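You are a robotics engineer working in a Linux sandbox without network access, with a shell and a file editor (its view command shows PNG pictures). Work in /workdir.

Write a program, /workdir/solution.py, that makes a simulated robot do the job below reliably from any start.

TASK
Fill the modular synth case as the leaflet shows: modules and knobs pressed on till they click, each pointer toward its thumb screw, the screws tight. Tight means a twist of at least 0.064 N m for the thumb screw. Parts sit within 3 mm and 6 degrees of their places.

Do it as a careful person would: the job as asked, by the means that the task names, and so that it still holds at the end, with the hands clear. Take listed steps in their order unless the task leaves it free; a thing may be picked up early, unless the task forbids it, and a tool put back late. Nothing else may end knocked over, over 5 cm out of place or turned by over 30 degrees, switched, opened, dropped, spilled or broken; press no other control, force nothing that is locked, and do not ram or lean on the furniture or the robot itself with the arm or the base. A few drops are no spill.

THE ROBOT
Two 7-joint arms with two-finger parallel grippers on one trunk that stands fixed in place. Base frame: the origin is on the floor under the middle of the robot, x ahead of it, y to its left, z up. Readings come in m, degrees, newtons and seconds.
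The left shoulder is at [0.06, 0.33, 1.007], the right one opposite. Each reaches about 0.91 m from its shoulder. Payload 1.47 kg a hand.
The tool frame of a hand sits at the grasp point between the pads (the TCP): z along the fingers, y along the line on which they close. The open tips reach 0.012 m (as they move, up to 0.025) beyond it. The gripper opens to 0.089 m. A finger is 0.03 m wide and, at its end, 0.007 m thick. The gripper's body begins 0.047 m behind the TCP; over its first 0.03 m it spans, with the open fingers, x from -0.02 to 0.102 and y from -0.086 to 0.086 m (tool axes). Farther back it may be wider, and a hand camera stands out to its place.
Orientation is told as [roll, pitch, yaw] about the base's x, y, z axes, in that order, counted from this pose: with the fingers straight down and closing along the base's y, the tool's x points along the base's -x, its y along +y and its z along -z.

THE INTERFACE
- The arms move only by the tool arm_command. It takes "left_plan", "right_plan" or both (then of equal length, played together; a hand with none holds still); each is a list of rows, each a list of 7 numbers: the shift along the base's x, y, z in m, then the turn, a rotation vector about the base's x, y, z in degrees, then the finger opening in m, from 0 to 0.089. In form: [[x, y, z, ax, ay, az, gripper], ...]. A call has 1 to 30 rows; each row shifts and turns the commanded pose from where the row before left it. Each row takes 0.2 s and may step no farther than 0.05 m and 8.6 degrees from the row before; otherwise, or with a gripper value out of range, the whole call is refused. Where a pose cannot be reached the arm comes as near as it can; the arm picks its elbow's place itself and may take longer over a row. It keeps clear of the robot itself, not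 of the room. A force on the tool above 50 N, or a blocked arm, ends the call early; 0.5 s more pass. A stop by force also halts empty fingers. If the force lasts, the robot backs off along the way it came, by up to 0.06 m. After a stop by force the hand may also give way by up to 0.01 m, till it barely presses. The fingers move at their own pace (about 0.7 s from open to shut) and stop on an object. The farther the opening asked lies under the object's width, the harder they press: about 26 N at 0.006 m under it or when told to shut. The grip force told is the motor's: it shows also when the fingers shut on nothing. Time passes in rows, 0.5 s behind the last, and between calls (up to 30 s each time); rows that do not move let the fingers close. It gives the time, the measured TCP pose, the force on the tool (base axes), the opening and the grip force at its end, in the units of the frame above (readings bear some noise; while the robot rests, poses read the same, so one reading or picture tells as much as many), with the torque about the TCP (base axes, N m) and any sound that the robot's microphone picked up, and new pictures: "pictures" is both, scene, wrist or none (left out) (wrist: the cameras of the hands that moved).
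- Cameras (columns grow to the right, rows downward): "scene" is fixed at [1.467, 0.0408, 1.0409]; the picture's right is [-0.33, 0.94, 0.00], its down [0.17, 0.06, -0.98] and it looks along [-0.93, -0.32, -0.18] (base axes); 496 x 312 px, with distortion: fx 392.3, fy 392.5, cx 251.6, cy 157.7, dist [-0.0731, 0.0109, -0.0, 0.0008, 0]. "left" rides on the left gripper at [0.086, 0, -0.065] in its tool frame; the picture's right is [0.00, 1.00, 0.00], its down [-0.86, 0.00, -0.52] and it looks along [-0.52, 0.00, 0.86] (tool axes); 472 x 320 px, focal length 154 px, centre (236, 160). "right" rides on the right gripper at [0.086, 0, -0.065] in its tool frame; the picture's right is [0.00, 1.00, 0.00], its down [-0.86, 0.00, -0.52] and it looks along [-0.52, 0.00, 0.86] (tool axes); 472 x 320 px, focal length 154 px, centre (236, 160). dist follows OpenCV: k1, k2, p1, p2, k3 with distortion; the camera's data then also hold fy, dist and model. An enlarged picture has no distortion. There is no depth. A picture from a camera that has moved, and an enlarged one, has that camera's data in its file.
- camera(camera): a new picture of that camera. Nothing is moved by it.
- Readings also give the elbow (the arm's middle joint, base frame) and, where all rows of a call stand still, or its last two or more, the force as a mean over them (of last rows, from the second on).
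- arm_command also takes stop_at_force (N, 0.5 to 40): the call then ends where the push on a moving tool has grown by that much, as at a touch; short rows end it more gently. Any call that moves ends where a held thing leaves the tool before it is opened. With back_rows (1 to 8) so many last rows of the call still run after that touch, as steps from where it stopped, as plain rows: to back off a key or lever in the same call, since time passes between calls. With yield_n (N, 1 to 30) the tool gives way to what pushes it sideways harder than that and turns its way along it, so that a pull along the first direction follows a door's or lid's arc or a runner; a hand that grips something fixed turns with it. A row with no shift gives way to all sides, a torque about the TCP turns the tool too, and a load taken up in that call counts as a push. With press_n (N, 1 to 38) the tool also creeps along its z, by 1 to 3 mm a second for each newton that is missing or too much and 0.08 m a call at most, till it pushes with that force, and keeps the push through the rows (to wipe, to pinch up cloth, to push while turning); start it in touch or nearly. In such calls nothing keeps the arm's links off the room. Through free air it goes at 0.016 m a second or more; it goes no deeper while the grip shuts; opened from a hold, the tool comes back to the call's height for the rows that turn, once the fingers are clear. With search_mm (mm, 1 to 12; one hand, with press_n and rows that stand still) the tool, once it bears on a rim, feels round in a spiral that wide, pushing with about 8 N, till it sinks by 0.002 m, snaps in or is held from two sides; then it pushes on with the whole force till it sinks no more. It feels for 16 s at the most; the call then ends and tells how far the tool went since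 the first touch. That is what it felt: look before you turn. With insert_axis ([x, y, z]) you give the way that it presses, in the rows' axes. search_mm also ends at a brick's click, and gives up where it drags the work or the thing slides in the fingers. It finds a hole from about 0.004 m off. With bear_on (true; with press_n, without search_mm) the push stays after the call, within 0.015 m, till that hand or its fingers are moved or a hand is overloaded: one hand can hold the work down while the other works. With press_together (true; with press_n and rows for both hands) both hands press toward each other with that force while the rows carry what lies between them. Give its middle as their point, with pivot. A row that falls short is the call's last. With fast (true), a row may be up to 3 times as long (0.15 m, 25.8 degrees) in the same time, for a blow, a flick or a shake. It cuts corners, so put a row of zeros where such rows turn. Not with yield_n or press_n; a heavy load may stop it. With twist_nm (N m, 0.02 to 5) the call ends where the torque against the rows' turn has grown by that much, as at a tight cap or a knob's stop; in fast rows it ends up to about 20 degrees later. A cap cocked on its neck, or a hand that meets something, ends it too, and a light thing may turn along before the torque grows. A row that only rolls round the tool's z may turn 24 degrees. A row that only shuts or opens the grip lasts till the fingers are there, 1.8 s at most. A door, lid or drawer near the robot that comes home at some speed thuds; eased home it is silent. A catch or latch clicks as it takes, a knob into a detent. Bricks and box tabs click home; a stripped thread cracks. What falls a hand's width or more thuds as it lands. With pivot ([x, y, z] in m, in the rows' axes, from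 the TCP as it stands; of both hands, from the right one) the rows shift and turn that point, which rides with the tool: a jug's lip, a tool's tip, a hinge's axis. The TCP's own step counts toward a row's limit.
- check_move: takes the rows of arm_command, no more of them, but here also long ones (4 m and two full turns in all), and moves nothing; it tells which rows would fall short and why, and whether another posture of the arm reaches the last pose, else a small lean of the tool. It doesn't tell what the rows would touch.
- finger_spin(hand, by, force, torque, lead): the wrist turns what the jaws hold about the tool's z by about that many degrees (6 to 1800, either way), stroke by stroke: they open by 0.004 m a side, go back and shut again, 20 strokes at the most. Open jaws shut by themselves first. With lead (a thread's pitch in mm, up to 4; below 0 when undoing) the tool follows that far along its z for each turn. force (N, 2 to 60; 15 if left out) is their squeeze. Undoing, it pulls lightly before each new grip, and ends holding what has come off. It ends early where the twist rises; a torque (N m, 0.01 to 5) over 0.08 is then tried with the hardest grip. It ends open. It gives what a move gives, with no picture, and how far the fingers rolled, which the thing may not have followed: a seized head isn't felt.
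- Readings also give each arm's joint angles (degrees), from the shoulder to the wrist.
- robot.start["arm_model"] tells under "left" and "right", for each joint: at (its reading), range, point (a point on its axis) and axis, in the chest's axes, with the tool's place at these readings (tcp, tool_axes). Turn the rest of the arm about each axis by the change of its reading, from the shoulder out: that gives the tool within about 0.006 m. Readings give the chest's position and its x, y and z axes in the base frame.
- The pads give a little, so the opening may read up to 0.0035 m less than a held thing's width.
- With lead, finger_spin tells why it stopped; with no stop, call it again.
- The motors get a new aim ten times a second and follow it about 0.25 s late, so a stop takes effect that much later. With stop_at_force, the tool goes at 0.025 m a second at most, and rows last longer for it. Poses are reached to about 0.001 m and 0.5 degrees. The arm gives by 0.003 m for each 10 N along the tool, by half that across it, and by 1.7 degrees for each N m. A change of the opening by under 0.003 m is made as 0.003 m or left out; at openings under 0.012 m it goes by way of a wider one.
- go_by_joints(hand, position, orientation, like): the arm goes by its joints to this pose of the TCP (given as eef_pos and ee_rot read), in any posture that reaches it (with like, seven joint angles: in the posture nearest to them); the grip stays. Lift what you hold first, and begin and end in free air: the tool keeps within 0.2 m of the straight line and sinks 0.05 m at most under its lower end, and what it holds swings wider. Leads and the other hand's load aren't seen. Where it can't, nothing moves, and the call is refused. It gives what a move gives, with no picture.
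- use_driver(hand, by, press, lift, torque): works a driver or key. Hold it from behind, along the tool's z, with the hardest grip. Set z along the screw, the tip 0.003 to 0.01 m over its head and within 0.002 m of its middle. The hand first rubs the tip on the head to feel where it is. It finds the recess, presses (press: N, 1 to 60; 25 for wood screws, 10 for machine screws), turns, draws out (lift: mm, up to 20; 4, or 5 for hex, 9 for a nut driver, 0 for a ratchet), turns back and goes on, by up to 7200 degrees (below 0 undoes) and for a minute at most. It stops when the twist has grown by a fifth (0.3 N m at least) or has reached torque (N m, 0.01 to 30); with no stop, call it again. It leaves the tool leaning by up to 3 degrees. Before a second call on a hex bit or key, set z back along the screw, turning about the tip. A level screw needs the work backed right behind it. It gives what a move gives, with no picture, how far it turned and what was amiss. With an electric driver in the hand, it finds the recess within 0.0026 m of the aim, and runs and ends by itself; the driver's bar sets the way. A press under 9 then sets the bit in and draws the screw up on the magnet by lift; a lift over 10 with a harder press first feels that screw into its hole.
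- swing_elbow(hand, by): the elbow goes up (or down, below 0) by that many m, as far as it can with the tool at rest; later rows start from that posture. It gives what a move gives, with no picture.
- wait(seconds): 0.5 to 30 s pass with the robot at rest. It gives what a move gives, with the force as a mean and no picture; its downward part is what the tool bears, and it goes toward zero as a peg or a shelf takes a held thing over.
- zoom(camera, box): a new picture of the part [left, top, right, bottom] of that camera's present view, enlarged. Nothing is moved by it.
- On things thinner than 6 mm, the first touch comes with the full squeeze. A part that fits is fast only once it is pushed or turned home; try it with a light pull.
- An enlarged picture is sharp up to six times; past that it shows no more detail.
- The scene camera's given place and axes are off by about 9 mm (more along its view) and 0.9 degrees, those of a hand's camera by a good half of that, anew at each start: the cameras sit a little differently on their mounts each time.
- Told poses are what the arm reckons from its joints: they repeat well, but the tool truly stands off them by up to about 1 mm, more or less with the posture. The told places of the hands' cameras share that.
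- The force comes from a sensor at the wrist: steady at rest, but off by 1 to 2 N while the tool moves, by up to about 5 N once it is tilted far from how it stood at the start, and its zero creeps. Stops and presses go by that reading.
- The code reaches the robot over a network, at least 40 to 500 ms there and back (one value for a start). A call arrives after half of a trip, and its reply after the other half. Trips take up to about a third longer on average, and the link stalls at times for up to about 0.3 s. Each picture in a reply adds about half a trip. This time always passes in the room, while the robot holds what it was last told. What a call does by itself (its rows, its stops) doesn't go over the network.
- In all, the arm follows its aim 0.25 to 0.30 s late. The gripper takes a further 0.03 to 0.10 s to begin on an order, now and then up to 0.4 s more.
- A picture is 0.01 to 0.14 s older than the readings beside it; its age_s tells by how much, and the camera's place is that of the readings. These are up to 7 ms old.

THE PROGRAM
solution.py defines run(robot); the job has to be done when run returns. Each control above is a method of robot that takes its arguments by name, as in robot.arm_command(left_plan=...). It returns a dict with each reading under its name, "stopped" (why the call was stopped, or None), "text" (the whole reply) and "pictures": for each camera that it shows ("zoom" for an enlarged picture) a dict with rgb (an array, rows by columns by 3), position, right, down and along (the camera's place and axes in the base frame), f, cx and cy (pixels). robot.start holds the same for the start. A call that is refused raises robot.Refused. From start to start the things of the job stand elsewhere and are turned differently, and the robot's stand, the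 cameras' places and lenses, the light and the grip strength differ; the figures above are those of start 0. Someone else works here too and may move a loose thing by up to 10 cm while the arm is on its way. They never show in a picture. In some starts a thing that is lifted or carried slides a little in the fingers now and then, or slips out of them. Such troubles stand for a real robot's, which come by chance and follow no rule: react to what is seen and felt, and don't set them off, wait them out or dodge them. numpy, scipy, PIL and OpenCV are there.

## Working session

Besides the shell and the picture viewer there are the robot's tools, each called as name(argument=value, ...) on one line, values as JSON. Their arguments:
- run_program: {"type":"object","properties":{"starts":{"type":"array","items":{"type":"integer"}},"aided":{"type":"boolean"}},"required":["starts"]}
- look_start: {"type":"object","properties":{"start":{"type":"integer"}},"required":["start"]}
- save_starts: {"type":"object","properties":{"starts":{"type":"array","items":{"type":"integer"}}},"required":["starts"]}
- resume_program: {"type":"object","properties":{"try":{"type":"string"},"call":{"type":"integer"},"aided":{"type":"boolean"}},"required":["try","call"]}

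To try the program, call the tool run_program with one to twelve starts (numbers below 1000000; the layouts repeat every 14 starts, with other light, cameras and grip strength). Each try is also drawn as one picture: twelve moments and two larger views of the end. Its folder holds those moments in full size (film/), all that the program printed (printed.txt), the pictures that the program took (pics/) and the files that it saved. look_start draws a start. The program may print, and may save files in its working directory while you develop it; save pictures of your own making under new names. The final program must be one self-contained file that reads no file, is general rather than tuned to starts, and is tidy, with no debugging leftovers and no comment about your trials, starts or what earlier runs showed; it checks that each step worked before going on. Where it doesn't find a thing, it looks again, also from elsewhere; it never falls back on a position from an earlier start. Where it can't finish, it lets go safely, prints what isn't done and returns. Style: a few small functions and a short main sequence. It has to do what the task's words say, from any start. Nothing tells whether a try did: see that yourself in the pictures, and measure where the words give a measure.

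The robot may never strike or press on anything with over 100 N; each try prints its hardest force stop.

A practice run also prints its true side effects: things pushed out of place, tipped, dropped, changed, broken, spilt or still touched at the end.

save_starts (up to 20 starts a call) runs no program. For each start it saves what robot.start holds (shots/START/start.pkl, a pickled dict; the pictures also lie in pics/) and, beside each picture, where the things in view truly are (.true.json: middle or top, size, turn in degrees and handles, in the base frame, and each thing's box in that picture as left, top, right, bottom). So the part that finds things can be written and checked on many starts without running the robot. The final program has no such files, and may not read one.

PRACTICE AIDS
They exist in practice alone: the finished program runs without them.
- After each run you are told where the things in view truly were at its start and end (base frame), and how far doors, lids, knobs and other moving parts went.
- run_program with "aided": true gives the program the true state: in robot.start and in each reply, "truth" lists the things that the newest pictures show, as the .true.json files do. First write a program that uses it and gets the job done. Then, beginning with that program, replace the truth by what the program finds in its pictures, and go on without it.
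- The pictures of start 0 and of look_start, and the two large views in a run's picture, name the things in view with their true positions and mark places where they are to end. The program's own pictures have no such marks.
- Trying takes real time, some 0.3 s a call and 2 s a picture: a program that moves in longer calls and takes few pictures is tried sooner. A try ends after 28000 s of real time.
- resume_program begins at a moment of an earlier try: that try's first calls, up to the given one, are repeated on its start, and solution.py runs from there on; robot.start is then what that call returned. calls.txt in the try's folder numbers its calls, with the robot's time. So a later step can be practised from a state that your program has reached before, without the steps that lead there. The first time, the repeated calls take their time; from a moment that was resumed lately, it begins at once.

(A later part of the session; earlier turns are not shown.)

```bash
cd /workdir && cat src/50_skills.py src/60_main.py
```

```text
# ---------------------------------------------------------------- handling

def lower(arm, goal, pace=5):
    """Goes gently to a pose, and gives how far short of it a touch stopped the hand."""
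    stopped = arm.follow(goal, pace=pace, rest=2, stop_at_force=3)['stopped']
    if stopped and arm.held and arm.opening < 5:
        raise Trouble(f'the {arm.held} slipped out')
    return norm(gap(arm.tool, goal)[:3]) if stopped else 0


def press(arm, force):
    arm.follow(shift(z=-45) @ arm.tool, pace=4, stop_at_force=force)


def take(arm, name, grasp):
    """Takes hold of a thing, after a last look at it from just above."""
    tool, width, _ = (column[grasp] for column in grasps(name))
    across = (arm.places[name] @ tool)[:3, 1]
    above = shift(*35 * (Z - across[2] * across)) @ arm.places[name] @ tool
    arm.travel(above)
    arm.grip(width + GAPE)
    arm.settle(above)
    refit(arm, name, arm.view(put(arm.places[name], SHAPES[name].middle), SHAPES[name].radius + 10))
    deeper = 2.5 * (name in SCREWS and name not in arm.bases)
    if lower(arm, shift(z=-deeper) @ arm.places[name] @ tool, pace=3) > 2.5 + deeper:
        raise Trouble(f'the hand met something on its way to the {name}')
    arm.grip(0)
    if abs(arm.opening - width) > 2.2:
        raise Trouble(f'the fingers did not get the {name}')
    arm.held, arm.grasp, arm.width = name, tool, width


def let_go(arm):
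    """Eases the arm, opens the fingers a little and rises."""
    arm.follow(rest=3, yield_n=2)
    arm.held = None
    arm.grip(min(arm.opening + GAPE, WIDEST))
    arm.follow(shift(z=25) @ arm.tool, pace=10)


def release(arm, base):
    """Leaves the held thing where it is, resting on the base."""
    arm.note(arm.held, arm.tool @ inv(arm.grasp))
    if base != 'table':
        arm.bases[arm.held] = base
    let_go(arm)


def hover(arm, base, seat):
    """Brings the held thing over its seat, looks at both, and gives the tool's pose for having it in the seat."""
    above = shift(z=48 if arm.held in BAYS else 24)
    arm.travel(arm.places[base] @ seat @ arm.grasp, skim=True)
    check_hold(arm)
    arm.settle(above @ arm.places[base] @ seat @ arm.grasp)
    if base != 'table':
        refit(arm, base, arm.view(put(arm.places[base], SHAPES[base].middle), SHAPES[base].radius))
        check_hold(arm)
    goal = arm.places[base] @ seat @ arm.grasp
    arm.settle(above @ goal)
    return goal


def set_down(arm, goal):
    """Puts the held thing on the table."""
    if lower(arm, shift(z=-4) @ goal, pace=3) > 12:
        raise Trouble(f'the {arm.held} did not get down on the table')
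    release(arm, 'table')


def touch_top(arm, name, tool):
    """Sets the tips of the shut fingers on the top of a thing."""
    arm.travel(tool)
    arm.grip(0)
    arm.settle(shift(z=12) @ tool)
    if not lower(arm, shift(z=-20) @ tool, pace=3):
        raise Trouble(f'the fingers missed the {name}')


def tow(arm, name):
    """Draws a thing that no grasp reaches to a better place, with the finger tips on its top."""
    tool, way = plan_tow(arm, name)
    touch_top(arm, name, tool)
    start = shift(z=-3) @ arm.tool
    arm.follow(start, shift(*way) @ start, pace=4, stop_at_force=20)
    arm.note(name, shift(*gap(start, arm.tool)[:2] * (1 if name in BAYS else .6)) @ arm.places[name])
    let_go(arm)


def draw_case(arm, way):
    """Slides the case through some poses by the handle of the module nearest to its middle, and presses that home again."""
    name = min(BAYS.keys() & arm.riders('case'), key=lambda module: abs(BAYS[module]))
    seat = inv(way[0]) @ arm.places[name]
    cost = strain(arm, name, way[:1] @ seat, arm.things(name))
    cost += strain(arm, name, way[-1:] @ seat, arm.things('case', *arm.riders('case')))
    if np.isinf(cost.min()):
        raise Trouble('no grasp draws the case')
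    take(arm, name, cost.argmin())
    arm.move(*way[1:] @ inv(way[0]) @ arm.tool, pace=9, rest=3)
    arm.note('case', way[-1])
    arm.follow(rest=3, yield_n=2)
    press(arm, 25)
    let_go(arm)


def dislodge(arm, name):
    """Makes a thing easier to get at: draws the case away from it, or else tows it."""
    if cramped(arm, name):
        draw_case(arm, plan_slide(arm, lambda cases: case_gaps(arm, cases, name) > SHAPES[name].radius + 22, np.inf)[0])
        locate(arm, 'case')
    else:
        tow(arm, name)


def deliver(arm, name, goals, usable=True):
    """Takes a thing, setting it down and taking it anew as needed, till it hangs over a goal; gives the tool's pose there."""
    stuck = arm.failures in (3, 5) and name not in arm.bases
    for hopeless in [stuck] + 5 * [False]:
        locate(arm, name)
        carry = not hopeless and plan(arm, name, goals, usable)
        if not carry:
            dislodge(arm, name)
            continue
        grasp, (base, seat), last = carry
        take(arm, name, grasp)
        arm.origin = arm.bases.pop(name, 'table')
        arm.move(shift(z=15) @ arm.tool, pace=5)
        goal = hover(arm, base, seat)
        if last:
            return goal
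        set_down(arm, goal)
    raise Trouble(f'the {name} was taken anew too often')


def feel(arm, force):
    """Feels round with the held thing till it sinks into its hole."""
    arm.follow(rest=2, press_n=force, search_mm=3, insert_axis=[0, 0, -1])


def recover(arm):
    """After a trouble: puts down what is still held, or notes where it fell, and gets clear."""
    arm.follow(rest=2)
    name = arm.held
    if name and name not in arm.bases and arm.opening > 5:
        arm.move(shift(z=15) @ arm.tool, pace=5)
        base, goal = refuge(arm, name)
        arm.travel(goal)
        lower(arm, shift(z=-4) @ goal, pace=3)
        return release(arm, base)
    if name and name not in arm.bases:
        arm.slips += 1
        fall = np.array([shift(z=-depth) @ arm.tool @ inv(arm.grasp) for depth in range(200)])
        arm.note(name, fall[np.argmax(separation(fall[:, None] @ SHAPES[name].frames, SHAPES[name].halves, arm.things()) < 3)])
    let_go(arm)


# ---------------------------------------------------------------- the steps of the job

def clicked(arm):
    return arm.sounds.rfind('snap') > arm.sounds.rfind('pop')


def plug_in(arm, name):
    """Presses a module into its bay till it clicks."""
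    base, seat = SEATS[name]
    locate(arm, 'case')
    goal = deliver(arm, name, [(base, seat)])
    arm.sounds = ''
    on_rim = lower(arm, goal) > 18
    for force in (25, 32, 38):
        if on_rim:
            feel(arm, force)
        if not clicked(arm):
            press(arm, force)
        on_rim = not clicked(arm)
    if 'snap' in arm.sounds:
        release(arm, base)
    if not clicked(arm):
        raise Trouble(f'the {name} did not click')


def push_on(arm, name):
    """Sets a knob on its shaft and presses on its top till it clicks; pressed by its sides it would slide in the fingers."""
    base, seat = SEATS[name]
    if arm.failures % 2:
        bring_case(arm)
    else:
        locate(arm, 'case')
    goal = deliver(arm, name, [(base, seat)], axial_grasps(name, 25))
    arm.sounds = ''
    if lower(arm, goal) > 4:
        feel(arm, 10)
    if gap(goal, arm.tool)[2] > 5:
        raise Trouble(f'the {name} did not get on its shaft')
    release(arm, base)
    touch_top(arm, name, fingertip_pose(arm, name)[0])
    for force in (18, 26, 34):
        if not clicked(arm):
            press(arm, force)
    let_go(arm)
    if not clicked(arm):
        raise Trouble(f'the {name} did not click')


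def sits_well(arm, name):
    """Looks whether a part is in its seat and, unless it is a screw, turned the right way."""
    base, seat = SEATS[name]
    locate(arm, 'case')
    arm.note(name, arm.places[base] @ seat)
    arm.bases[name] = base
    locate(arm, name)
    return near(arm.places[name], arm.places[base] @ seat, 4, 181 if name in SCREWS else 4)


def stand(arm, name):
    """Stands a screw in a free hole of the block, the farthest first, so that it can be taken from above."""
    locate(arm, 'block')
    taken = [put(inv(arm.places['block']) @ arm.places[other], (0, 0, 0))[0] for other in set(arm.riders('block')) - {name}]
    holes = [shift(x, 0, 16) for x in (-36, 0, 36) if all(abs(x - other) > 18 for other in taken)]
    holes.sort(key=lambda hole: -norm((arm.places['block'] @ hole)[:3, 3] - arm.linkage.shoulder))
    hole = holes[arm.failures // 2 % len(holes)]
    goal = deliver(arm, name, [('block', hole @ shift(z=-3) @ turn(Z, a) @ turn(Y, 5) @ shift(z=4)) for a in range(0, 360, 15)])
    if lower(arm, goal) > 3 and lower(arm, goal) > 4:
        raise Trouble(f'the {name} did not get into the block')
    release(arm, 'block')
    arm.note(name, arm.places['block'] @ hole)
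    locate(arm, name)
    if name not in arm.bases:
        raise Trouble(f'the {name} fell off the block')


def bring_case(arm):
    """Draws the case to where the upright hand reaches all screw holes, after clearing its way."""
    for _ in range(8):
        locate(arm, 'case')
        if holes_handy(arm, arm.places['case'][None], SPIN_REACH)[0]:
            return
        way, blockers = plan_slide(arm, lambda cases: holes_handy(arm, cases, SPIN_REACH - 14), 150)
        for name in blockers:
            set_down(arm, deliver(arm, name, stages(arm, name, [(SHAPES['case'], T) for T in way[::-2]])[:12]))
        if not blockers:
            draw_case(arm, way)
    raise Trouble('the case did not come near enough')


def catches(arm):
    """Gives the held screw a first turn, and tries by a light pull whether the thread has taken it."""
    arm.follow(arm.tool @ inv(arm.grasp) @ turn(Z, -50) @ arm.grasp, rest=1)
    before = arm.tool
    arm.follow(shift(z=12) @ before, pace=1.5, stop_at_force=4)
    return gap(before, arm.tool)[2] < 1.5


def fasten(arm, name):
    """Screws a thumb screw into its module till it is tight."""
    base, seat = SEATS[name]
    if arm.bases.get(name) != 'block':
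        stand(arm, name)
    bring_case(arm)
    goal = deliver(arm, name, [(base, seat @ turn(Z, a)) for a in range(0, 360, 30)], axial_grasps(name, 1))
    for missed in range(3):
        if lower(arm, goal) > 7 or missed:
            feel(arm, 8)
        if catches(arm):
            break
        arm.settle(shift(z=14) @ goal)
    else:
        raise Trouble(f'the {name} did not find its thread')
    for _ in range(5):
        stopped = arm.do('finger_spin', hand='right', by=1800, lead=.7, torque=.1)['stopped']
        if 'rose to the torque' in str(stopped):
            arm.asked = arm.opening
            return release(arm, base)
        if arm.opening < 5:
            break
    raise Trouble(f'the {name} did not get tight')


# ---------------------------------------------------------------- the job

def park(arm):
    """Takes the left hand out of the way, and the right one up over the table."""
    step = (np.array([.35, .45, 1.1]) - arm.robot.start['left_eef_pos']) / 16
    arm.do('arm_command', left_plan=[[*step.tolist(), 0, 0, 0, WIDEST / 1000]] * 16)
    arm.follow(pose(overhead(arm, 21, 480, 10)[:3, 3], arm.tool[:3, :3]))


def get_ready(arm):
    """Calibrates the camera, and finds the table and what stands on it."""
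    shoulder = arm.linkage.shoulder
    arm.places = {'table': shift(z=shoulder[2] - 80)}
    fingers, views = finger_views(arm), survey(arm)
    calibrate(arm, fingers, views)
    arm.white, arm.grid = white_of(views), level_grid(shoulder + (620, 170, 0), (330, 440), 2.5)
    find_table(arm, views)
    for _ in range(2):
        arm.places = {'table': arm.places['table']}
        take_stock(arm, views, ['leaflet'])
        arm.places['wall'] = shift(*arm.places['leaflet'][:3, 3]) @ turn(Z, 90 * round(heading(arm.places['leaflet'][:, 0]) / 90))
        arm.places['fence'] = arm.places['wall'] @ rests('leaflet')[0]
        take_stock(arm, views, LOOSE)
        arm.grid[..., 2] = arm.places['table'][2, 3] = arm.places['case'][2, 3] + calibrate(arm, fingers, views, ('case', 'block'))
    for name in (*KNOBS, *SCREWS):
        with suppress(Trouble):
            locate(arm, name)
    arm.bench = ConvexHull(np.vstack([put(arm.places[name], SHAPES[name].corners) for name in LOOSE])[:, :2]).equations


def insist(arm, step, *arguments):
    """Does a step, and does it anew after a trouble, seven times in all; a slip takes up only a third of a time."""
    arm.slips = 0
    for arm.failures in count():
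        try:
            if arm.failures:
                recover(arm)
            return step(arm, *arguments)
        except Trouble:
            if arm.failures - arm.slips * 2 / 3 > 5:
                raise


def mount(arm, name):
    """Puts a part in its seat, unless it is fast there already, and checks it."""
    if name not in arm.fast:
        (plug_in if name in BAYS else fasten if name in SCREWS else push_on)(arm, name)
        arm.fast.add(name)
    if not sits_well(arm, name):
        arm.fast.remove(name)
        raise Trouble(f'the {name} does not sit well')


def try_each(arm, step, names):
    """Does a step with each thing; gives those for which it failed, as the others may have been in their way."""
    left = []
    for name in names:
        try:
            insist(arm, step, name)
        except Trouble:
            insist(arm, recover)
            left.append(name)
    return left


def withdraw(arm):
    """Puts down what is still held and takes the hand up, clear of everything."""
    with suppress(Trouble):
        recover(arm)
    with suppress(Trouble):
        if arm.held:
            lower(arm, shift(z=-arm.cruise()) @ arm.tool)
            let_go(arm)
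        arm.travel(overhead(arm, 21, 480, 10))


def run(robot):
    arm = Arm(robot)
    try:
        park(arm)
        insist(arm, get_ready)
        for name in BAYS:
            insist(arm, mount, name)
        try_each(arm, stand, reversed(SCREWS))
        for name in (*try_each(arm, mount, SCREWS), *KNOBS):
            insist(arm, mount, name)
    except Trouble as trouble:
        print(f'Stopped, as {trouble}. Not done:', ', '.join(name for name in SEATS if name not in arm.fast))
    withdraw(arm)
```

```bash
cd /workdir && cat src/25_chart.py src/30_arm.py src/35_hand.py
```

```text
# ---------------------------------------------------------------- searching the table

COLOURS = ('blue', 'red', 'green', 'brown', 'steel', 'grey', 'black')


def colour_shares(shade):
    """How much each pixel looks like each of the colours; shade is the logarithm of its ratio to white."""
    r, g, b = cv2.GaussianBlur(shade, (0, 0), 1).transpose(2, 0, 1)
    dark = -2.5 * (np.maximum(g, np.maximum(r, b)) + .85)
    plain = 1.5 - 6 * np.hypot(r - g, b - g)
    shares = (3 * (b - r - .42), 3 * (r - g - .35), 4 * (g - np.maximum(r, b)), 3 * np.minimum(g - b - .05, r - g + .1),
              plain, np.minimum(plain, 1 - dark), np.maximum(dark, np.minimum(plain, dark + 1)))
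    return np.clip(np.stack(shares, -1), 0, 1)


def level_grid(middle, size, cell):
    """Points that cover a level rectangle."""
    x, y = np.meshgrid(*(np.arange(-half, half, cell) for half in size), indexing='ij')
    return np.stack([x, y, 0 * x], -1) + middle


def rough_height(views, grid):
    """The height under the grid at which the fine patterns of all views lie on each other best."""
    def agreement(depth):
        patterns = []
        for view in views:
            pixels = view.pixels(grid - depth * Z)
            shade = np.log(view.sample(pixels).mean(2) + 10)
            fine = cv2.GaussianBlur(shade, (0, 0), .7) - cv2.GaussianBlur(shade, (0, 0), 1)
            patterns.append(np.tanh(300 * fine) * view.shows(pixels))
        return np.mean(np.sum(patterns, 0) ** 2 - np.sum(np.square(patterns), 0))

    return grid[0, 0, 2] - max(np.arange(120, 450, 8), key=agreement)


def top_view(shape, T, cell):
    """What a resting thing shows from above: some samples of its edges, and some spots of each of its colours."""
    random = np.random.default_rng(0)
    edges = shape.edges @ T[:3, :3].T + np.outer((1, 0, 0, 0), T[:3, 3])
    edges = edges[((edges[:, 2, 2] > .02) != (edges[:, 3, 2] > .02)) & (abs(edges[:, 1, 2]) < .9) & (edges[:, 0, 2] < 64)]
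    edges = random.permutation(edges[~hidden(edges[:, 0], 1e5 * Z, [(shape, T)])])[:80]
    corners = put(T, shape.corners)
    floor = random.uniform(corners.min(0), corners.max(0), (900, 3)) * (1, 1, 0)
    enter, leave = shape.crossings(put(inv(T), floor), put(inv(T), floor + Z))
    tops = np.where(enter < leave, leave, -1)
    points, colours = floor + tops.max(0)[:, None] * Z, np.array(shape.colours)[tops.argmax(0)]
    spots = {colour: points[(colours == colour) & (abs(points[:, 2] - 32) < 32)] for colour in COLOURS}
    least = 900 * 6 * cell ** 2 / np.ptp(corners[:, :2], axis=0).prod()
    return edges, {colour: points[:24] for colour, points in spots.items() if len(points) > least}


def overlap(plane, i, j):
    """The part of a plane that it still covers itself when it is shifted by some cells."""
    return plane[max(i, 0):plane.shape[0] + i, max(j, 0):plane.shape[1] + j]


class Chart:
    """What some views show of edges and colours, laid out on level planes over a grid on the table."""

    def __init__(self, views, grid, white):
        self.grid, self.cell = grid, norm(grid[0, 1] - grid[0, 0])
        self.planes = np.zeros((17, len(COLOURS) + 2, *grid.shape[:2]), np.float32)
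        seen = np.zeros_like(self.planes[:, :1])
        for view in views:
            shade = np.log((view.rgb + 8) / (white + 8))
            pictures = cv2.GaussianBlur(shade, (0, 0), .8), colour_shares(shade), view.unhidden()
            for layer in range(17):
                pixels = view.pixels(grid + 4 * layer * Z).astype(np.float32)
                shade, colours, shown = (cv2.remap(picture, pixels, None, cv2.INTER_LINEAR) for picture in pictures)
                dx, dy = (cv2.Sobel(shade, -1, k, 1 - k) for k in (0, 1))
                edge = np.stack([dx * dx - dy * dy, 2 * dx * dy, dx * dx + dy * dy]).sum(-1)
                shown = cv2.erode(shown, np.ones((3, 3)))
                self.planes[layer] += shown * np.vstack([colours.transpose(2, 0, 1), edge[:2] / (edge[2] + .3)])
                seen[layer] += shown
        self.planes /= seen + .1

    def match(self, shape, rest):
        """For each cell, the best agreement of a thing that rests there, and its yaw."""
        edges, spots = top_view(shape, rest, self.cell)
        size = self.grid.shape[:2]

        def mean(points, channel, weights=1):
            total = np.zeros(size, np.float32)
            cells = np.rint(points / (self.cell, self.cell, 4)).astype(int).tolist()
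            for (i, j, layer), weight in zip(cells, np.broadcast_to(weights, len(cells)) / len(cells)):
                part = overlap(total, -i, -j)
                cv2.scaleAdd(overlap(self.planes[layer, channel], i, j), weight, part, part)
            return total

        best, yaws = np.zeros(size), np.zeros(size)
        for yaw in np.linspace(0, 360, 2 * int(min(shape.radius, 140) / 2 + 8), endpoint=False):
            spin, double = turn(Z, yaw), np.radians(2 * (heading(edges[:, 1].T) + yaw))
            score = -mean(put(spin, edges[:, 0]), -2, np.cos(double)) - mean(put(spin, edges[:, 0]), -1, np.sin(double))
            for colour, points in spots.items():
                share = mean(put(spin, points), COLOURS.index(colour))
                if shape.radius < 30 and colour == shape.colours[0]:
                    share -= mean(put(spin, circle(*put(rest, shape.middle), shape.radius + 3, 16)), COLOURS.index(colour))
                score *= np.maximum(share + .05, 0) ** (1 / len(spots))
            yaws[score > best] = yaw
            best = np.maximum(best, score)
        return best, yaws

    def candidates(self, shape, ways, free, apart):
        """The scores and poses at which a thing matches in the free cells, some way apart, the best first."""
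        scores, yaws = np.swapaxes([self.match(shape, rest) for rest in ways], 0, 1)
        scores *= free
        while scores.max() > .05:
            k, *cell = np.unravel_index(scores.argmax(), scores.shape)
            place = self.grid[(*cell,)]
            yield scores.max(), shift(*place) @ turn(Z, yaws[(k, *cell)]) @ ways[k]
            scores[:, norm(self.grid - place, axis=2) < apart] = 0


def white_of(views):
    sample = np.vstack([view.rgb[::4, ::4].reshape(-1, 3) for view in views])
    return np.median(sample[sample.min(1) >= np.percentile(sample.min(1), 98)], 0)


# ---------------------------------------------------------------- the arm

class Linkage:
    """Forward and inverse kinematics of the right arm, for many postures at once."""

    def __init__(self, start):
        model = start['arm_model']['right']
        chest = pose(np.multiply(start['chest position'], 1000), np.transpose(start['chest axes']))
        self.at = np.array(model['at'])
        self.points = put(chest, np.multiply(model['point'], 1000))
        self.axes = np.array(model['axis']) @ chest[:3, :3].T
        self.axes /= norm(self.axes, axis=1)[:, None]
        self.tool = chest @ pose(np.multiply(model['tcp'], 1000), np.transpose(model['tool_axes']))
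        self.low, self.high = np.clip((np.array(model['range']) + (8, -8)).T, *POSTURE_LIMITS)
        self.shoulder = self.points[0]

    def forward(self, q):
        """The tool's poses, and the joints' places and axes."""
        T, points, axes = np.tile(np.eye(4), (len(q), 1, 1)), [], []
        for point, axis, angle in zip(self.points, self.axes, (q - self.at).T):
            points.append(T[:, :3, :3] @ point + T[:, :3, 3])
            axes.append(T[:, :3, :3] @ axis)
            T[:, :3, :3] = T[:, :3, :3] @ Rotation.from_rotvec(angle[:, None] * axis, degrees=True).as_matrix()
            T[:, :3, 3] = points[-1] - T[:, :3, :3] @ point
        return T @ self.tool, np.stack(points, 1), np.stack(axes, 1)

    def solve(self, goals, q=None):
        """Postures for the tool poses, near q or else with the elbow up, and whether they reach them."""
        rounds = 30 if q is None else 12
        q = self.guess(goals) if q is None else np.array(np.broadcast_to(q, (len(goals), 7)))
        for left in range(rounds, -1, -1):
            T, points, axes = self.forward(q)
            error = gap(T, goals) * (1, 1, 1, 4, 4, 4)
            if not left:
                return q, norm(error, axis=1) < .5
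            J = np.concatenate([np.cross(axes, T[:, None, :3, 3] - points) * np.pi / 180, 4 * axes], 2)
            push = (J @ error[..., None])[..., 0]
            J[((q <= self.low) & (push < 0)) | ((q >= self.high) & (push > 0))] = 0
            relax = -q * (0, 0, .15, 0, .03, 0, 0) * (left > 12)
            rest = error[..., None] - J.transpose(0, 2, 1) @ relax[..., None]
            step = relax + (J @ np.linalg.solve(J.transpose(0, 2, 1) @ J + .03 * np.eye(6), rest))[..., 0]
            q = np.clip(q + step / np.maximum(1, abs(step).max(1, keepdims=True) / 15), self.low, self.high)

    def guess(self, goals):
        """Rough postures, from the place of the wrist."""
        wrist = goals[:, :3, 3] - 247 * goals[:, :3, 2] - self.shoulder
        azimuth, distance = heading(wrist.T), norm(wrist, axis=1)
        bend = 2 * np.degrees(np.arccos(np.clip((distance + 76 * goals[:, 2, 2]) / 649, .3, .98)))
        q = np.zeros((len(goals), 7))
        q[:, 0], q[:, 3] = azimuth, bend + 23
        q[:, 1] = 80 - np.degrees(np.arcsin(wrist[:, 2] / distance)) - .55 * bend
        q[:, 5] = 180 - q[:, 1] - q[:, 3]
        T, _, axes = self.forward(q)
        forearm, hinge = axes[:, 4], axes[:, 5]
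        side, ahead = ((goals[:, :3, 2] * v).sum(1) for v in (hinge, np.cross(hinge, forearm)))
        sign = np.where((ahead < -abs(side) - .05) & (ahead > -.6), -1, 1)
        q[:, 4] = np.degrees(np.arctan2(sign * side, sign * ahead + .2))
        q[:, 5] = sign * np.degrees(np.arccos(np.clip((goals[:, :3, 2] * forearm).sum(1), -1, 1)))
        T, _, axes = self.forward(q)
        q[:, 6] = (gap(T, goals)[:, 3:] * axes[:, 6]).sum(1)
        return np.clip(q, self.low, self.high)


class Arm:
    """The right arm: its readings, its plain moves, its camera and what it knows of the things around it."""

    def __init__(self, robot):
        self.robot, self.linkage, self.sounds = robot, Linkage(robot.start), ''
        self.read(robot.start)
        self.lens = lens = robot.start['pictures']['right']
        axes = Rotation.from_matrix(np.transpose([lens['right'], lens['down'], lens['along']])).as_matrix()
        self.mount = inv(self.tool) @ pose(np.multiply(lens['position'], 1000), axes)
        self.asked, self.failures, self.slips = WIDEST, 0, 0
        self.places, self.bases, self.fast, self.dead_ends = {}, {}, set(), []
        self.held = self.grasp = self.width = self.origin = self.white = self.grid = self.bench = None

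    def read(self, reply):
        axes = Rotation.from_euler('xyz', reply['right_ee_rot'], degrees=True).as_matrix() * (-1, 1, -1)
        self.tool = pose(np.multiply(reply['right_eef_pos'], 1000), axes)
        self.opening = reply['right_gripper_width'] * 1000
        self.joints = np.array(reply['right_joint angles'])
        self.sounds += str(reply.get('heard') or '')
        return reply

    def do(self, control, **arguments):
        try:
            return self.read(getattr(self.robot, control)(**arguments))
        except self.robot.Refused as refusal:
            raise Trouble(f'{control} was refused: {refusal}')

    def follow(self, *path, pace=45, rest=0, **options):
        """Goes straight from pose to pose, and gives the last reply."""
        rows = []
        for A, B in zip((self.tool, *path), path):
            d = gap(A, B)
            n = int(max(norm(d[:3]) / pace, norm(d[3:]) / min(8, pace))) + 1
            rows += [[*d[:3] / n / 1000, *d[3:] / n, self.asked / 1000]] * n
        rows += [[0] * 6 + [self.asked / 1000]] * rest
        for i in range(0, len(rows), 30):
            reply = self.do('arm_command', right_plan=np.array(rows[i:i + 30]).tolist(), **options)
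            if reply['stopped']:
                break
        return reply

    def grip(self, opening):
        self.asked = opening
        self.follow(rest=1)

    def view(self, point, radius):
        """A picture that is enlarged to a ball round the point."""
        p = put(inv(self.tool @ self.mount), point)
        size, f = np.array(self.lens['rgb'].shape[1::-1]), self.lens['f']
        half = size / 2 * np.clip(2 * f * radius * norm(p) / p[2] ** 2 / size[1], 1 / 6, 1)
        middle = np.clip(p[:2] / p[2] * f + (self.lens['cx'], self.lens['cy']), half, size - half)
        picture = self.robot.zoom(camera='right', box=[*(middle - half).tolist(), *(middle + half).tolist()])
        return View(picture['pictures']['zoom'], self.tool @ self.mount, (hand_shape(round(self.opening, 1)), self.tool))

    def things(self, *but):
        return [(SHAPES[name], T) for name, T in self.places.items() if name not in (self.held, *but)]

    def riders(self, name):
        """The things that sit on a thing, and those that sit on them."""
        return [rider for child, base in self.bases.items() if base == name for rider in (child, *self.riders(child))]

    def note(self, name, T):
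        """Records the new place of a thing and of its riders."""
        for rider in self.riders(name):
            self.places[rider] = T @ inv(self.places[name]) @ self.places[rider]
        self.places[name] = T

    def outline(self, opening, load):
        """The frames and half sizes of the boxes round the hand and its load, and their corners, in the tool's axes."""
        parts = [(hand_shape(round(opening)), np.eye(4)), (WRIST, np.eye(4)), *([load] if load else [])]
        return [np.vstack(v) for v in zip(*((T @ shape.frames, shape.halves, put(T, shape.corners)) for shape, T in parts))]

    def load(self):
        return self.held and (SHAPES[self.held], inv(self.grasp))

    def cruise(self):
        """A height above the table that is clear of everything on it."""
        tops = [put(self.places[name], SHAPES[name].corners)[:, 2].max() for name in LOOSE if name in self.places and name != self.held]
        return max([0, *tops - self.places['table'][2, 3] - 60]) + 85

    def raised(self, tools, height=None):
        """The tool poses, lifted till the hand and its load are at a height above the table, or pass over everything."""
        tools = np.array(tools)
        lowest = (tools[:, 2, :3] @ self.outline(self.asked, self.load())[2].T).min(1)
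        tools[:, 2, 3] = np.maximum(tools[:, 2, 3], self.places['table'][2, 3] + (height or self.cruise()) - lowest)
        return tools

    def room(self, tools, q, opening, things, load=None):
        """The least gap between the things and the arm, at each tool pose with its posture."""
        frames, halves, _ = self.outline(opening, load)
        reached, joints, axes = self.linkage.forward(q)
        links = np.tile(np.eye(4), (len(q), 4, 1, 1))
        elbow, wrist = joints[:, 3] - 75 * axes[:, 3], joints[:, 5] + tools[:, :3, 3] - reached[:, :3, 3]
        links[..., :3, 3] = np.stack([elbow, (elbow + wrist) / 2, wrist, wrist - 50 * axes[:, 5] - 20 * axes[:, 4]], 1)
        frames = np.concatenate([tools[:, None] @ frames, links], 1)
        return separation(frames, np.vstack([halves, np.full((4, 3), 52)]), things)

    def rate(self, tools, opening, things):
        """The room at each tool pose, far below zero where it or the way down to it is out of reach, and the postures."""
        room = np.full(len(tools), -99.)
        if not len(tools):
            return room, np.zeros((0, 7))
        high = self.raised(tools)
        high[:, 2, 3] = np.maximum(high[:, 2, 3], tools[:, 2, 3] + 90)
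        q, good = self.linkage.solve(tools)
        if good.any():
            above, reached = self.linkage.solve(high[good], q[good])
            gaps = np.minimum(self.room(tools[good], q[good], opening, things), self.room(high[good], above, opening, things))
            room[good] = np.where(reached, gaps, -99)
        return room, q

    def move(self, *path, **options):
        stopped = self.follow(*path, **options)['stopped']
        if stopped:
            raise Trouble(f'a move was {stopped}')

    def settle(self, goal):
        """Goes the last short way to a pose, slowly and exactly."""
        if norm(gap(self.tool, goal)[3:]) > 6 and self.rate(goal[None], self.opening, self.things(*LOOSE))[0] < 0:
            raise Trouble('there is no room to turn the hand')
        for _ in range(3):
            self.move(goal, pace=8, rest=2, stop_at_force=10)
            if near(self.tool, goal, .7, .5):
                return
        if not near(self.tool, goal, 2.5, 1.5):
            raise Trouble('the hand did not get to its place')

    def skimming(self, path, q):
        """The path at the least heights that leave room, so that a load cannot fall far."""
        levels = np.array([self.raised(shift(z=-999) @ path, height) for height in np.linspace(self.cruise(), 25, 7)])
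        roomy = [self.room(level, q, self.opening, self.things(), self.load()) > 15 for level in levels[1:]]
        return levels[-maximum_filter1d(-np.cumprod(roomy, 0).sum(0), 3), range(len(path))]

    def route(self, goal):
        """Tool poses and postures along the short way of the joints to the goal, or round by the middle, high enough to be free."""
        (end,), _ = self.linkage.solve(self.raised([goal]))
        for detour in np.outer((0, .4, .8, 1.2), np.r_[MIDDLE_POSTURE - (self.joints + end)[:6] / 2, 0]):
            steps = max(max(abs(end - self.joints) + 3 * abs(detour)) / 7, norm(gap(self.tool, goal)[:2]) / (18 if self.held else 40))
            t = np.linspace(0, 1, int(steps) + 3)[:, None]
            q = self.joints + t * (end - self.joints) + 4 * t * (1 - t) * detour
            path = self.raised([self.tool, *self.linkage.forward(q[1:-1])[0], goal])
            room = self.room(path, q, self.opening, self.things(), self.load())
            if room.min() > min(12, room[0] - 2, room[-1] - 2):
                return path, q
        raise Trouble('there is no free way')

    def untwist(self, tool, posture):
        """Sets the posture right where the arm has strayed from it far, or toward the wall, on its way to the tool pose."""
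        (posture,), _ = self.linkage.solve(tool[None], posture)
        room, planned = self.room(np.array([tool, tool]), np.array([self.joints, posture]), self.opening, self.things(*LOOSE))
        if abs(self.joints - posture).max() > 20 or room < min(planned - 6, 45):
            angles = Rotation.from_matrix(tool[:3, :3] * (-1, 1, -1)).as_euler('xyz', degrees=True)
            with suppress(Trouble):
                self.do('go_by_joints', hand='right', position=(tool[:3, 3] / 1000).tolist(), orientation=angles.tolist(), like=posture.tolist())

    def travel(self, goal, skim=False):
        """Rises and goes, leg by leg, till the tool is at or over the goal."""
        path, q = self.route(goal)
        if skim:
            path = self.skimming(path, q)
        if not near(self.tool, path[0], 3, 1):
            self.move(path[0], pace=20 if self.held else 45)
        for leg in np.array_split(range(1, len(path)), 1 + abs(np.diff(q, axis=0)).max(1).sum() // 22):
            self.move(*path[leg], rest=2)
            self.untwist(path[leg[-1]], q[leg[-1]])
        if not near(self.tool, path[-1], 5, 3):
            raise Trouble('the hand did not get to its place')
```

```bash
cd /workdir && cat src/40_plan.py; cat dev/t64.py; cat dev/trace.py; cat dev/show.py; cat dev/t2.py
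```

```text
# ---------------------------------------------------------------- choosing grasps

def faces(name):
    """Where the pads may take a thing: how firmly, a frame with y across them, half sizes along its x and z, and the width."""
    handle, ends = shift(0, -20, 42), turn(X, 90) @ turn(Y, -90)
    if name in BAYS:
        half = SHAPES[name].halves[0, 0]
        return [(1, handle, 13, 10, 12), (1, handle @ turn(Z, 90), 6, 10, 26), (1, shift(0, 12, 16) @ turn(X, 90), 17, 20, 32),
                *((.5, shift(0, y, 12) @ turn(Z, 90), 13, 12, round(2 * half)) for y in (-28, 28)),
                *((.3, shift(x, 0, 16) @ turn(X, 90), 8, 14, 32) for x in (half - 8, 8 - half) if name != 'noise')]
    if name in KNOBS:
        return [(1, shift(z=8.5), 1, 8.5, 20), (.6, shift(z=8.5) @ ends, 5, 5, 17)]
    return [(1, shift(z=6.5), 1, 5.5, 16), (.3, shift(z=2.5) @ ends, 2, 2, 21)]


def face_grasps(name, face, half_x, half_z, width, step):
    """For each slant of the fingers, the grasps that cover most of a face and keep off the thing and what it rests on."""
    spots = np.array(list(product(np.linspace(-half_x, half_x, 9), [0], np.linspace(-half_z, half_z, 12), [1])))
    hand, tip, floors = hand_shape(width + GAPE), finger_tip(width), np.array([np.eye(4), *rests(name, True)])[:, 2]
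    offsets = np.array([shift(x, 0, z - tip) for x, z in product(range(-20, 21), range(-4, 19))])
    ends = np.c_[hand.corners, np.ones(len(hand.corners))][hand.corners[:, 2] > 10]
    for slant in range(-180, 1 if half_x == 1 else 180, step):
        tools = face @ turn(Y, slant) @ DOWN @ offsets
        x, _, z, _ = (inv(tools) @ face @ spots.T).transpose(1, 0, 2)
        cover = ((abs(x) < 13.5) & (z < tip - 2)).mean(1)
        cover *= separation(tools[:, None] @ hand.frames[:6], hand.halves[:6], [(SHAPES[name], np.eye(4))]) > 2.5
        worth = cover - .002 * np.hypot(x.mean(1), z.mean(1) - tip + 9)
        heights = (floors @ tools @ ends.T).min(2).T
        clear = np.vstack([heights > 2.4, heights > (0 if name in SCREWS else 2.4)])
        sides = [True, x.mean(1) > 10, x.mean(1) < -10][:3 if name not in BAYS and slant % 90 == 0 else 1]
        for k in {np.argmax(worth * a * b * side) for a in clear for b in clear for side in sides}:
            if cover[k] > .3:
                yield tools[k], cover[k] / (1 + (x[k].mean() / 14) ** 2)


@cache
def grasps(name):
    """The tool's poses in the frame of a thing, with the width and the firmness of each; a round face is taken from all sides."""
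    found = [(turn(Z, spin) @ tool @ turn(Z, flip), width, firmness * cover)
             for firmness, face, half_x, half_z, width in faces(name)
             for tool, cover in face_grasps(name, face, half_x, half_z, width, 5 if name in BAYS and firmness == 1 else 10)
             for spin in range(0, 360 if half_x == 1 else 1, 15 if name in KNOBS else 30) for flip in (0, 180)]
    return [np.array(column) for column in zip(*found)]


def strain(arm, name, places, things, usable=True):
    """How awkward each grasp is with the thing at each of the places, infinite where it cannot be used; slips call for firmer ones."""
    tools, widths, firmness = grasps(name)
    places = np.array(places)
    cant, rise = (places[:, 2] @ tools[..., k].T for k in (1, 2))
    tilt = np.degrees(np.arccos(-rise.clip(-1, 1)))
    usable = usable & (tilt < (62 if name in KNOBS else 86)) & (abs(cant) < (.7 if name in BAYS else .2))
    cost = np.full(tilt.shape, np.inf)
    for width in set(widths):
        tried = place, grasp = np.nonzero(usable & (widths == width))
        distinct, index = np.unique((places[place] @ tools[grasp]).round(4), axis=0, return_inverse=True)
        room, q = (v[index] for v in arm.rate(distinct, width + GAPE, things))
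        cramp = (abs(q[:, [2, 4, 6]] / (100, 100, 150)) ** 2).sum(1) + (40 / q[:, 3]) ** 4 + np.exp(-abs(q[:, 5]) / 12)
        cost[tried] = np.where(room > 1.2, 3 / room.clip(1, 12) + cramp, np.inf)
    variety = min(arm.failures, 6) * np.random.default_rng(arm.failures).random(cost.shape)
    return cost + (tilt / 45) ** 2 + (1 + 2 * arm.slips) / firmness + variety


def astray(arm, points):
    """How far the points lie outside the area that the things took up at first, where the table may end."""
    return (points[:, :2] @ arm.bench[:, :2].T + arm.bench[:, 2]).max(1)


def free_spot(arm, name, shunned=()):
    """The roomiest place on the table that is handy to the arm."""
    grid = level_grid(arm.grid.mean((0, 1)), (330, 440), 15).reshape(-1, 3)
    grid = grid[astray(arm, grid) < -.6 * SHAPES[name].radius]
    frames = np.array([[shift(*point + 8 * Z)] for point in grid])
    room = separation(frames, np.ones((1, 3)), [*arm.things(name, 'table'), *shunned])
    distance = norm((grid - arm.linkage.shoulder)[:, :2], axis=1)
    return shift(*grid[np.argmax(np.minimum(room - SHAPES[name].radius, 60) - .3 * abs(distance - 540))])


def stages(arm, name, shunned=()):
    """Where a thing may be put down to take it anew, in its usual way first: (what it rests on, its pose on that)."""
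    spot = inv(arm.places['table']) @ free_spot(arm, name, shunned)
    ways = rests(name) if name in BAYS and arm.places[name][2, 2] > -.5 else rests(name, True)
    return [('table', spot @ turn(Z, yaw) @ way) for way in ways for yaw in range(0, 360, 30)]


def refuge(arm, name):
    """What to put the held thing down on, and the tool's pose for that: a free spot, unless it came out of the block."""
    spot, lying = free_spot(arm, name), resting(SHAPES[name], pose(axes=arm.places[name][:3, :3]))
    tools = np.array([spot @ turn(Z, yaw) @ lying @ arm.grasp for yaw in (0, 30, -30, 60, -60, 90, -90)])
    usable = (arm.origin != 'block') & (arm.rate(tools, arm.width + GAPE, arm.things('table'))[0] > 15)
    return ('table', tools[usable.argmax()]) if usable.any() else (arm.origin, arm.places[name] @ arm.grasp)


def plan(arm, name, goals, usable=True):
    """The grasp and the seat for the next carry toward a goal, which takes a usable grasp, and whether that seat is a goal."""
    def costs(seats, usable=True):
        return strain(arm, name, [arm.places[base] @ T for base, T in seats], arm.things(name), usable)

    taking = strain(arm, name, [arm.places[name]], arm.things(name))[0]
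    seats, onward, staging = goals, costs(goals, usable & np.isfinite(taking)), None
    for _ in range(4 * np.isfinite(taking).any()):
        seat, grasp = np.unravel_index(np.argmin(taking + onward), onward.shape)
        if np.isfinite(taking[grasp] + onward[seat, grasp]):
            return grasp, seats[seat], seats is goals
        if staging is None:
            seats, onward = stages(arm, name), costs(goals, usable)
            staging = costs(seats)
        onward = staging + (staging + onward.min(0)).min(1, keepdims=True)
        if np.isinf(onward).all():
            raise Trouble(f'the place for the {name} is out of reach')


def fingertip_pose(arm, name):
    """The pose of the shut hand with its lowest edge on the top of a thing, as near the middle as it reaches, and the posture for it."""
    body = put(arm.places[name] @ SHAPES[name].frames[0], block(*SHAPES[name].halves[0]))
    middle = body.mean(0) + 10 * (name in BAYS) * arm.places[name][:3, 1]
    corner = body[norm((body - arm.linkage.shoulder)[:, :2], axis=1).argmin()]
    slants = product(range(20, 65, 5), [0]) if name in BAYS else product(range(0, 45, 5), (0, 45, -45, 90))
    tools = np.array([lean(heading(middle - arm.linkage.shoulder), tilt, roll) for tilt, roll in slants])
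    for spot in np.linspace(middle, corner, 4 if name in BAYS else 1):
        for tool in tools:
            tips = hand_shape(0).corners @ tool[:3, :3].T
            tool[:3, 3] = np.r_[spot[:2], body[:, 2].max()] - tips[tips[:, 2] < tips[:, 2].min() + .5].mean(0)
        room, q = arm.rate(tools, 0, arm.things(name))
        if room.max() > (2 if name in BAYS else -2):
            best = np.argmax(50 * np.minimum(room, 2) + np.minimum(q[:, 3], 45))
            return tools[best], q[best]
    raise Trouble(f'the {name} is out of reach')


def plan_tow(arm, name):
    """Where the finger tips take a thing, and the shift that draws it, or rolls it, to a roomier and handier place."""
    shape, T, others = SHAPES[name], arm.places[name], arm.things(name, 'table')
    tool, q = fingertip_pose(arm, name)
    ways = np.array([shift(*way) for length in range(10, 160 if name in BAYS else 30, 5) for way in circle(0, 0, 0, length)])
    q, reached = arm.linkage.solve(ways @ shift(z=-3) @ tool, q)
    room = np.where(reached, arm.room(ways @ shift(z=-3) @ tool, q, 0, others), -99)
    room = np.minimum(room + 3, separation(ways[:, None] @ T @ shape.frames, shape.halves, others))
    squeeze = np.minimum.accumulate(room.reshape(-1, 24).clip(None, 4)).ravel()
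    ways = ways[:, :3, 3]
    ends = ways + put(T, shape.middle)
    crowd = hidden((ends[:, None] + circle(0, 0, 0, 24)).reshape(-1, 3), 1e5 * Z, others).reshape(-1, 24).mean(1)
    skid = (name not in BAYS) * abs(ways @ T[:3, 2]) / norm(ways, axis=1)
    distance = norm((ends - arm.linkage.shoulder)[:, :2], axis=1)
    arm.dead_ends.append(put(T, shape.middle))
    novelty = norm(ends[:, None] - arm.dead_ends, axis=2).min(1)
    risk = astray(arm, ends).clip(0) * (distance < 700)
    return tool, ways[np.argmax(10 * squeeze - 100 * crowd - 60 * skid ** 2 - .2 * abs(distance - 540) + .2 * novelty - risk)]


def axial_grasps(name, most):
    """Which grasps slant from the axis of a round thing by no more than that, and have it as near the pads' middle as may be."""
    things = inv(grasps(name)[0])
    slant = np.degrees(np.arccos(-things[:, 2, 2].clip(-1, 1)))
    return (slant < most) & (abs((things @ (0, 0, 8, 1))[:, 0]) < 1.5 + slant / 2)


def holes_handy(arm, cases, reach):
    """Whether the upright hand can turn all screws with the case at each of the poses."""
    holes = cases[:, None] @ np.array([shift(x, SCREW_Y, 40) for x in BAYS.values()])
    clear = separation(holes, np.ones((3, 3)), [(SHAPES['leaflet'], arm.places['leaflet'])]) > 45
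    return clear & (norm(holes[..., :2, 3] - arm.linkage.shoulder[:2], axis=2).max(1) < reach)


def case_gaps(arm, cases, name):
    return separation(cases[:, None] @ shift(z=22), np.array([[119, 69, 22]]), [(SHAPES[name], arm.places[name])])


def cramped(arm, name):
    """Whether a thing lies on the table right beside the case; with a module that matters only where towing has failed."""
    low = put(arm.places[name], SHAPES[name].corners)[:, 2].min() < arm.places['table'][2, 3] + 5
    matters = arm.riders('case') and (name not in BAYS or arm.failures % 4 == 1)
    return low and matters and case_gaps(arm, arm.places['case'][None], name)[0] < SHAPES[name].radius


def plan_slide(arm, suits, toll):
    """The poses along the easiest slide of the case to a place that suits, and the small things in its way, each at a toll."""
    lengths, rates = np.arange(0, 300, 8), np.array([0, .15, -.15, .3, -.3, .5, -.5])
    ways = np.array([[[shift(*put(turn(Z, a), d * X)) @ arm.places['case'] @ turn(Z, rate * d) for d in lengths]
                      for rate in rates] for a in range(0, 360, 10)])
    cases, size = ways.reshape(-1, 4, 4), ways.shape[:3]
    cost, swept = np.where(suits(cases).reshape(size), lengths * (1 + 3 * abs(rates[:, None])), np.inf), {}
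    for name in set(arm.places) - set(arm.bases) - {'case', 'table', 'wall', 'fence'}:
        gaps = case_gaps(arm, cases, name).reshape(size)
        swept[name] = np.logical_or.accumulate(gaps < np.minimum(12, gaps[..., :1] - .5), 2)
        cost[swept[name]] += toll if SHAPES[name].radius < 30 else np.inf
    a, rate, end = best = np.unravel_index(cost.argmin(), size)
    if np.isinf(cost[best]):
        raise Trouble('there is no room to draw the case')
    return ways[a, rate, :end + 1], [name for name in swept if swept[name][best]]
from t2 import *
import re
SHANK=Shape(SCREW[1:],(),(),.5);OTHER=shift(z=13)@DOWN
def shank(view,T): return float(fit([(SHANK,np.eye(4))],T,[view],[(SHAPES['screw 1'],T)],(.3,.3,.3,.1,.1,.1),(1,.6))[1])
out=[]
for f in sorted(glob.glob('/workdir/runs/0[45]*/ims.pkl')):
    run,s=map(int,re.findall(r'runs/(\d+)_start(\d+)',f)[0])
    if run not in (42,44,45,46,48,49,50,52): continue
    for i in pickle.load(open(f,'rb')):
        if 'screw' in i['name'] and i['held']!=i['name'] and i['share']>.55 and i['opening']!=None:
            v=view_of(i);T=i['T'];d=norm(T[:3,3]-v.camera[:3,3])
            out.append((run,s,i['n'],round(float(i['share']),2),round(T[2,2],1),round(d),round(shank(v,T),2),round(shank(v,T@OTHER),2)))
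pickle.dump(out,open('/tmp/shank.pkl','wb'))
A=np.array(out);print(len(A))
for tag,m in (('upright',A[:,4]>.8),('lying',abs(A[:,4])<.3),('head',A[:,4]<-.8),('tilt',(A[:,4]>.3)&(A[:,4]<.8))):
  for far in (1,0):
    B=A[m&((A[:,5]>145)==far)];print(tag,'far'*far,len(B),'own',np.histogram(B[:,6],np.arange(0,1.11,.1))[0],'twin',np.histogram(B[:,7],np.arange(0,1.11,.1))[0])
for o in out:
    if o[7]>o[6]+.15 and o[7]>.4: print(*o)


# ---- development tracing
import time as _time, traceback as _tb, pickle as _pickle
np.set_printoptions(precision=1, suppress=True, linewidth=220)
_S = dict(n=0, calls=0, clock=0, log=[], ims=[])
def _say(*a): _S['log'].append(f"[{_S['calls']} t{_S['clock']:.0f}] " + ' '.join(str(v) for v in a))
class _Robot:
    def __init__(s, r): s._r = r; s.start = r.start; s.Refused = r.Refused
    def __getattr__(s, k):
        f = getattr(s._r, k)
        def g(**a):
            _S['calls'] += 1
            arm = _S.get('arm')
            if k == 'go_by_joints' and 'leaflet' in arm.places:
                q = np.linspace(arm.joints, a['like'], 15); P = arm.linkage.forward(q)[0]
                _say('  SWING', arm.joints.round(), np.round(a['like']), 'dev', norm(P[:, :3, 3] - arm.tool[:3, 3], axis=1).max().round(), 'room', arm.room(P, q, arm.opening, arm.things(), arm.load()).min().round(), 'leaf', arm.room(P, q, arm.opening, arm.things(*LOOSE, 'table')).min().round())
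                a0 = dict(a)
            r = f(**a); _S['clock'] = r.get('clock', _S['clock'])
            opts = {n: v for n, v in a.items() if 'plan' not in n and k != 'go_by_joints'}
            if k != 'zoom' and (r.get('stopped') or r.get('heard') or k != 'arm_command' or 'press_n' in a or 'yield_n' in a or max(map(abs, r['right_contact_force'])) > 5):
                _say('  *', k, opts, '| stop:', (r.get('stopped') or '').replace('(right hand)', '').replace('the force on the tool changed by as much as was asked', 'touch').split('; the commanded')[0], '| heard:', r.get('heard'), 'F', r.get('right_contact_force'), 'T', r.get('right_torque'), 'p', r.get('right_eef_pos'), 'w', r.get('right_gripper_width'), 'q', r.get('right_joint angles'),
                     {n: v for n, v in r.items() if not n.startswith(('left', 'right', 'chest', 'stopped')) and n not in ('text', 'pictures', 'clock', 'stopped', 'heard', 'truth')})
            return r
        return g
def _wrap(name):
    f = globals()[name]
    def g(arm, *a, **k):
        _say(name, *[v if isinstance(v, (str, int, float, np.integer)) else '' for v in a], 'q', arm.joints.round())
        try: return f(arm, *a, **k)
        except Trouble as e:
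            if not hasattr(e, 'told'): _say('!! TROUBLE', e); e.told = 1; _S.setdefault('troubles', []).append(f"[{_S['calls']}] {str(e).replace('(right hand)', '').split('; the comm')[0]}")
            raise
    globals()[name] = g
for _n in ('survey', 'locate', 'set_down', 'let_go', 'plug_in', 'push_on', 'fasten', 'stand', 'bring_case', 'draw_case', 'tow', 'recover', 'sits_well'):
    if _n in globals(): _wrap(_n)
_best_fit = best_fit
def best_fit(arm, name, starts, views, *a, **k):
    T, share = _best_fit(arm, name, starts, views, *a, **k)
    ref = arm.tool @ inv(arm.grasp) if name == arm.held else arm.places.get(name)
    _S['n'] += 1
    if T is None: _say('  fit', _S['n'], name, 'no candidate')
    else: _say('  fit', _S['n'], name, 'held' * (name == arm.held), f'{share:.2f}', put(T, SHAPES[name].middle), 'd', '' if ref is None else gap(ref @ shift(*SHAPES[name].middle), T @ shift(*SHAPES[name].middle)))
    if len(views) == 1:
        v = views[0]; im = np.ascontiguousarray(v.rgb.astype(np.uint8))
        if T is not None:
            for u, w in v.pixels(put(T, outline(SHAPES[name], T, v.camera[:3, 3], [v.hand])[:, 0])):
                if abs(u) < 3000 and abs(w) < 3000: cv2.circle(im, (int(u * 8), int(w * 8)), 7, (255, 0, 255), -1, cv2.LINE_AA, 3)
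        cv2.putText(im, f"{_S['n']} {name} {share:.2f}", (4, 16), 0, .55, (255, 255, 0), 2)
        _S['ims'].append(dict(n=_S['n'], name=name, jpg=cv2.imencode('.jpg', im[..., ::-1])[1], raw=cv2.imencode('.jpg', v.rgb.astype(np.uint8)[..., ::-1], [1, 95])[1], f=v.f, centre=v.centre, camera=v.camera, tool=arm.tool, opening=arm.opening,
                              T=T, starts=list(starts), args=a, places=dict(arm.places), held=arm.held, grasp=arm.grasp, white=arm.white, share=share))
    return T, share
_plan = plan
def plan(arm, name, goals, *a, **k):
    t = _time.time()
    r = _plan(arm, name, goals, *a, **k)
    if not r: _say('plan', name, 'none'); return r
    g, (base, seat), last = r
    G, w, c = [v[g] for v in grasps(name)]; A = arm.places[name] @ G; B = arm.places[base] @ seat @ G
    tl = lambda T: round(np.degrees(np.arccos(np.clip(-T[2, 2], -1, 1))))
    _say('plan', name, f'w{w:.0f} c{c:.2f} t{tl(A)}@{heading(A[:3,2]):.0f} > t{tl(B)}@{heading(B[:3,2]):.0f}', base, B[:3, 3], last, f'{_time.time() - t:.1f}s')
    return r
_Arm = Arm
class Arm(_Arm):
    def __init__(s, r): super().__init__(r); _S['arm'] = s
_survey = survey
def survey(arm):
    views = _survey(arm)
    _S.setdefault('surveys', []).append(dict(call=_S['calls'], views=[dict(raw=cv2.imencode('.jpg', v.rgb.astype(np.uint8)[..., ::-1], [1, 95])[1], f=v.f, centre=v.centre, camera=v.camera, tool=v.hand[1], opening=88, view=v if 'surveys' not in _S or not _S['surveys'] else None) for v in views]))
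    return views
_sits_well = sits_well
def sits_well(arm, name):
    r = _sits_well(arm, name); b, S = SEATS[name]
    _S.setdefault('seats', {})[name] = gap(arm.places[b] @ S, arm.places[name])[[0, 1, 5]].round(1).tolist()
    return r
def _post(arm): pass
_run = run
def run(robot):
    try: _run(_Robot(robot)); _post(_S['arm'])
    except Exception as e:
        _say(_tb.format_exc()); print('EXC', repr(e)[:200])
    print(_S.get('seats'))
    print('troubles:', _S.get('troubles'), 'clock', _S['clock'], 'calls', _S['calls'])
    open('trace.txt', 'w').write('\n'.join(_S['log']) + '\n')
    _pickle.dump(_S['ims'], open('ims.pkl', 'wb'))
    for S in _S.get('surveys', []):
        for v in S['views']:
            view = v.pop('view')
            if view: v['camera'] = view.camera
    _pickle.dump(_S.get('surveys', []), open('surveys.pkl', 'wb'))
    import resource; print('MB', resource.getrusage(resource.RUSAGE_SELF).ru_maxrss // 1024)
import sys,pickle,cv2,glob,numpy as np
sys.path.insert(0,'/workdir/dev')
from viz import tile
ims=[]
args=sys.argv[1:]
run=None
for a in args:
    if a.startswith('r'):
        run=pickle.load(open(glob.glob(f'/workdir/runs/{int(a[1:]):03d}_*/ims.pkl')[0],'rb')) if '_' not in a else pickle.load(open(f'/workdir/runs/{int(a[1:].split("_")[0]):03d}_start{a.split("_")[1]}/ims.pkl','rb'))
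    else:
        lo,hi=(map(int,a.split(':')) if ':' in a else (int(a),int(a)))
        ims+=[cv2.imdecode(i['jpg'],1) for i in run if lo<=i['n']<=hi]
cv2.imwrite('/workdir/pics/a.png',tile(ims[:20],min(4,len(ims))))
from surv import *
# assembly fit versus single fits, in the views of the case
def state(i,s):
    arm=Arm(FakeRobot(0));arm.places=dict(i['places']);arm.tool=i['tool'];arm.held=i['held'];arm.grasp=i['grasp'];arm.white=i['white'];arm.opening=i['opening']
    arm.grid=level_grid(arm.linkage.shoulder+(620,170,0),(330,440),2.5);arm.grid[...,2]=arm.places['table'][2,3]
    for n,(b,S) in SEATS.items():
        if n in arm.places and n!=arm.held and near(arm.places[n],arm.places[b]@S,6,8 if n not in SCREWS else 400): arm.bases[n]=b
    return arm
if __name__=='__main__':
  for run,s in [(19,4),(19,9),(19,10),(19,12),(19,13),(17,2),(17,7)]:
    I=ims(run,s)
    for i in I.values():
        arm=state(i,s)
        if i['name']=='case' and not i['held'] and len([b for b in BAYS if b in arm.bases])==3:
            v=view_of(i);T,share=best_fit(arm,'case',[i['T']],[v]);arm.note('case',T)
            out=[]
            for m in BAYS:
                arm.places[m]=T@SEATS[m][1]
                M,sh=best_fit(arm,m,[T@SEATS[m][1]],[v],(1,1,.01,.01,.01,1))
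                out.append((gap(SEATS[m][1],inv(T)@M)[[0,1,5]].round(1).tolist(),round(sh,2)))
            print(run,s,i['n'],round(share,2),gap(i['T'],T).round(1),out)
```

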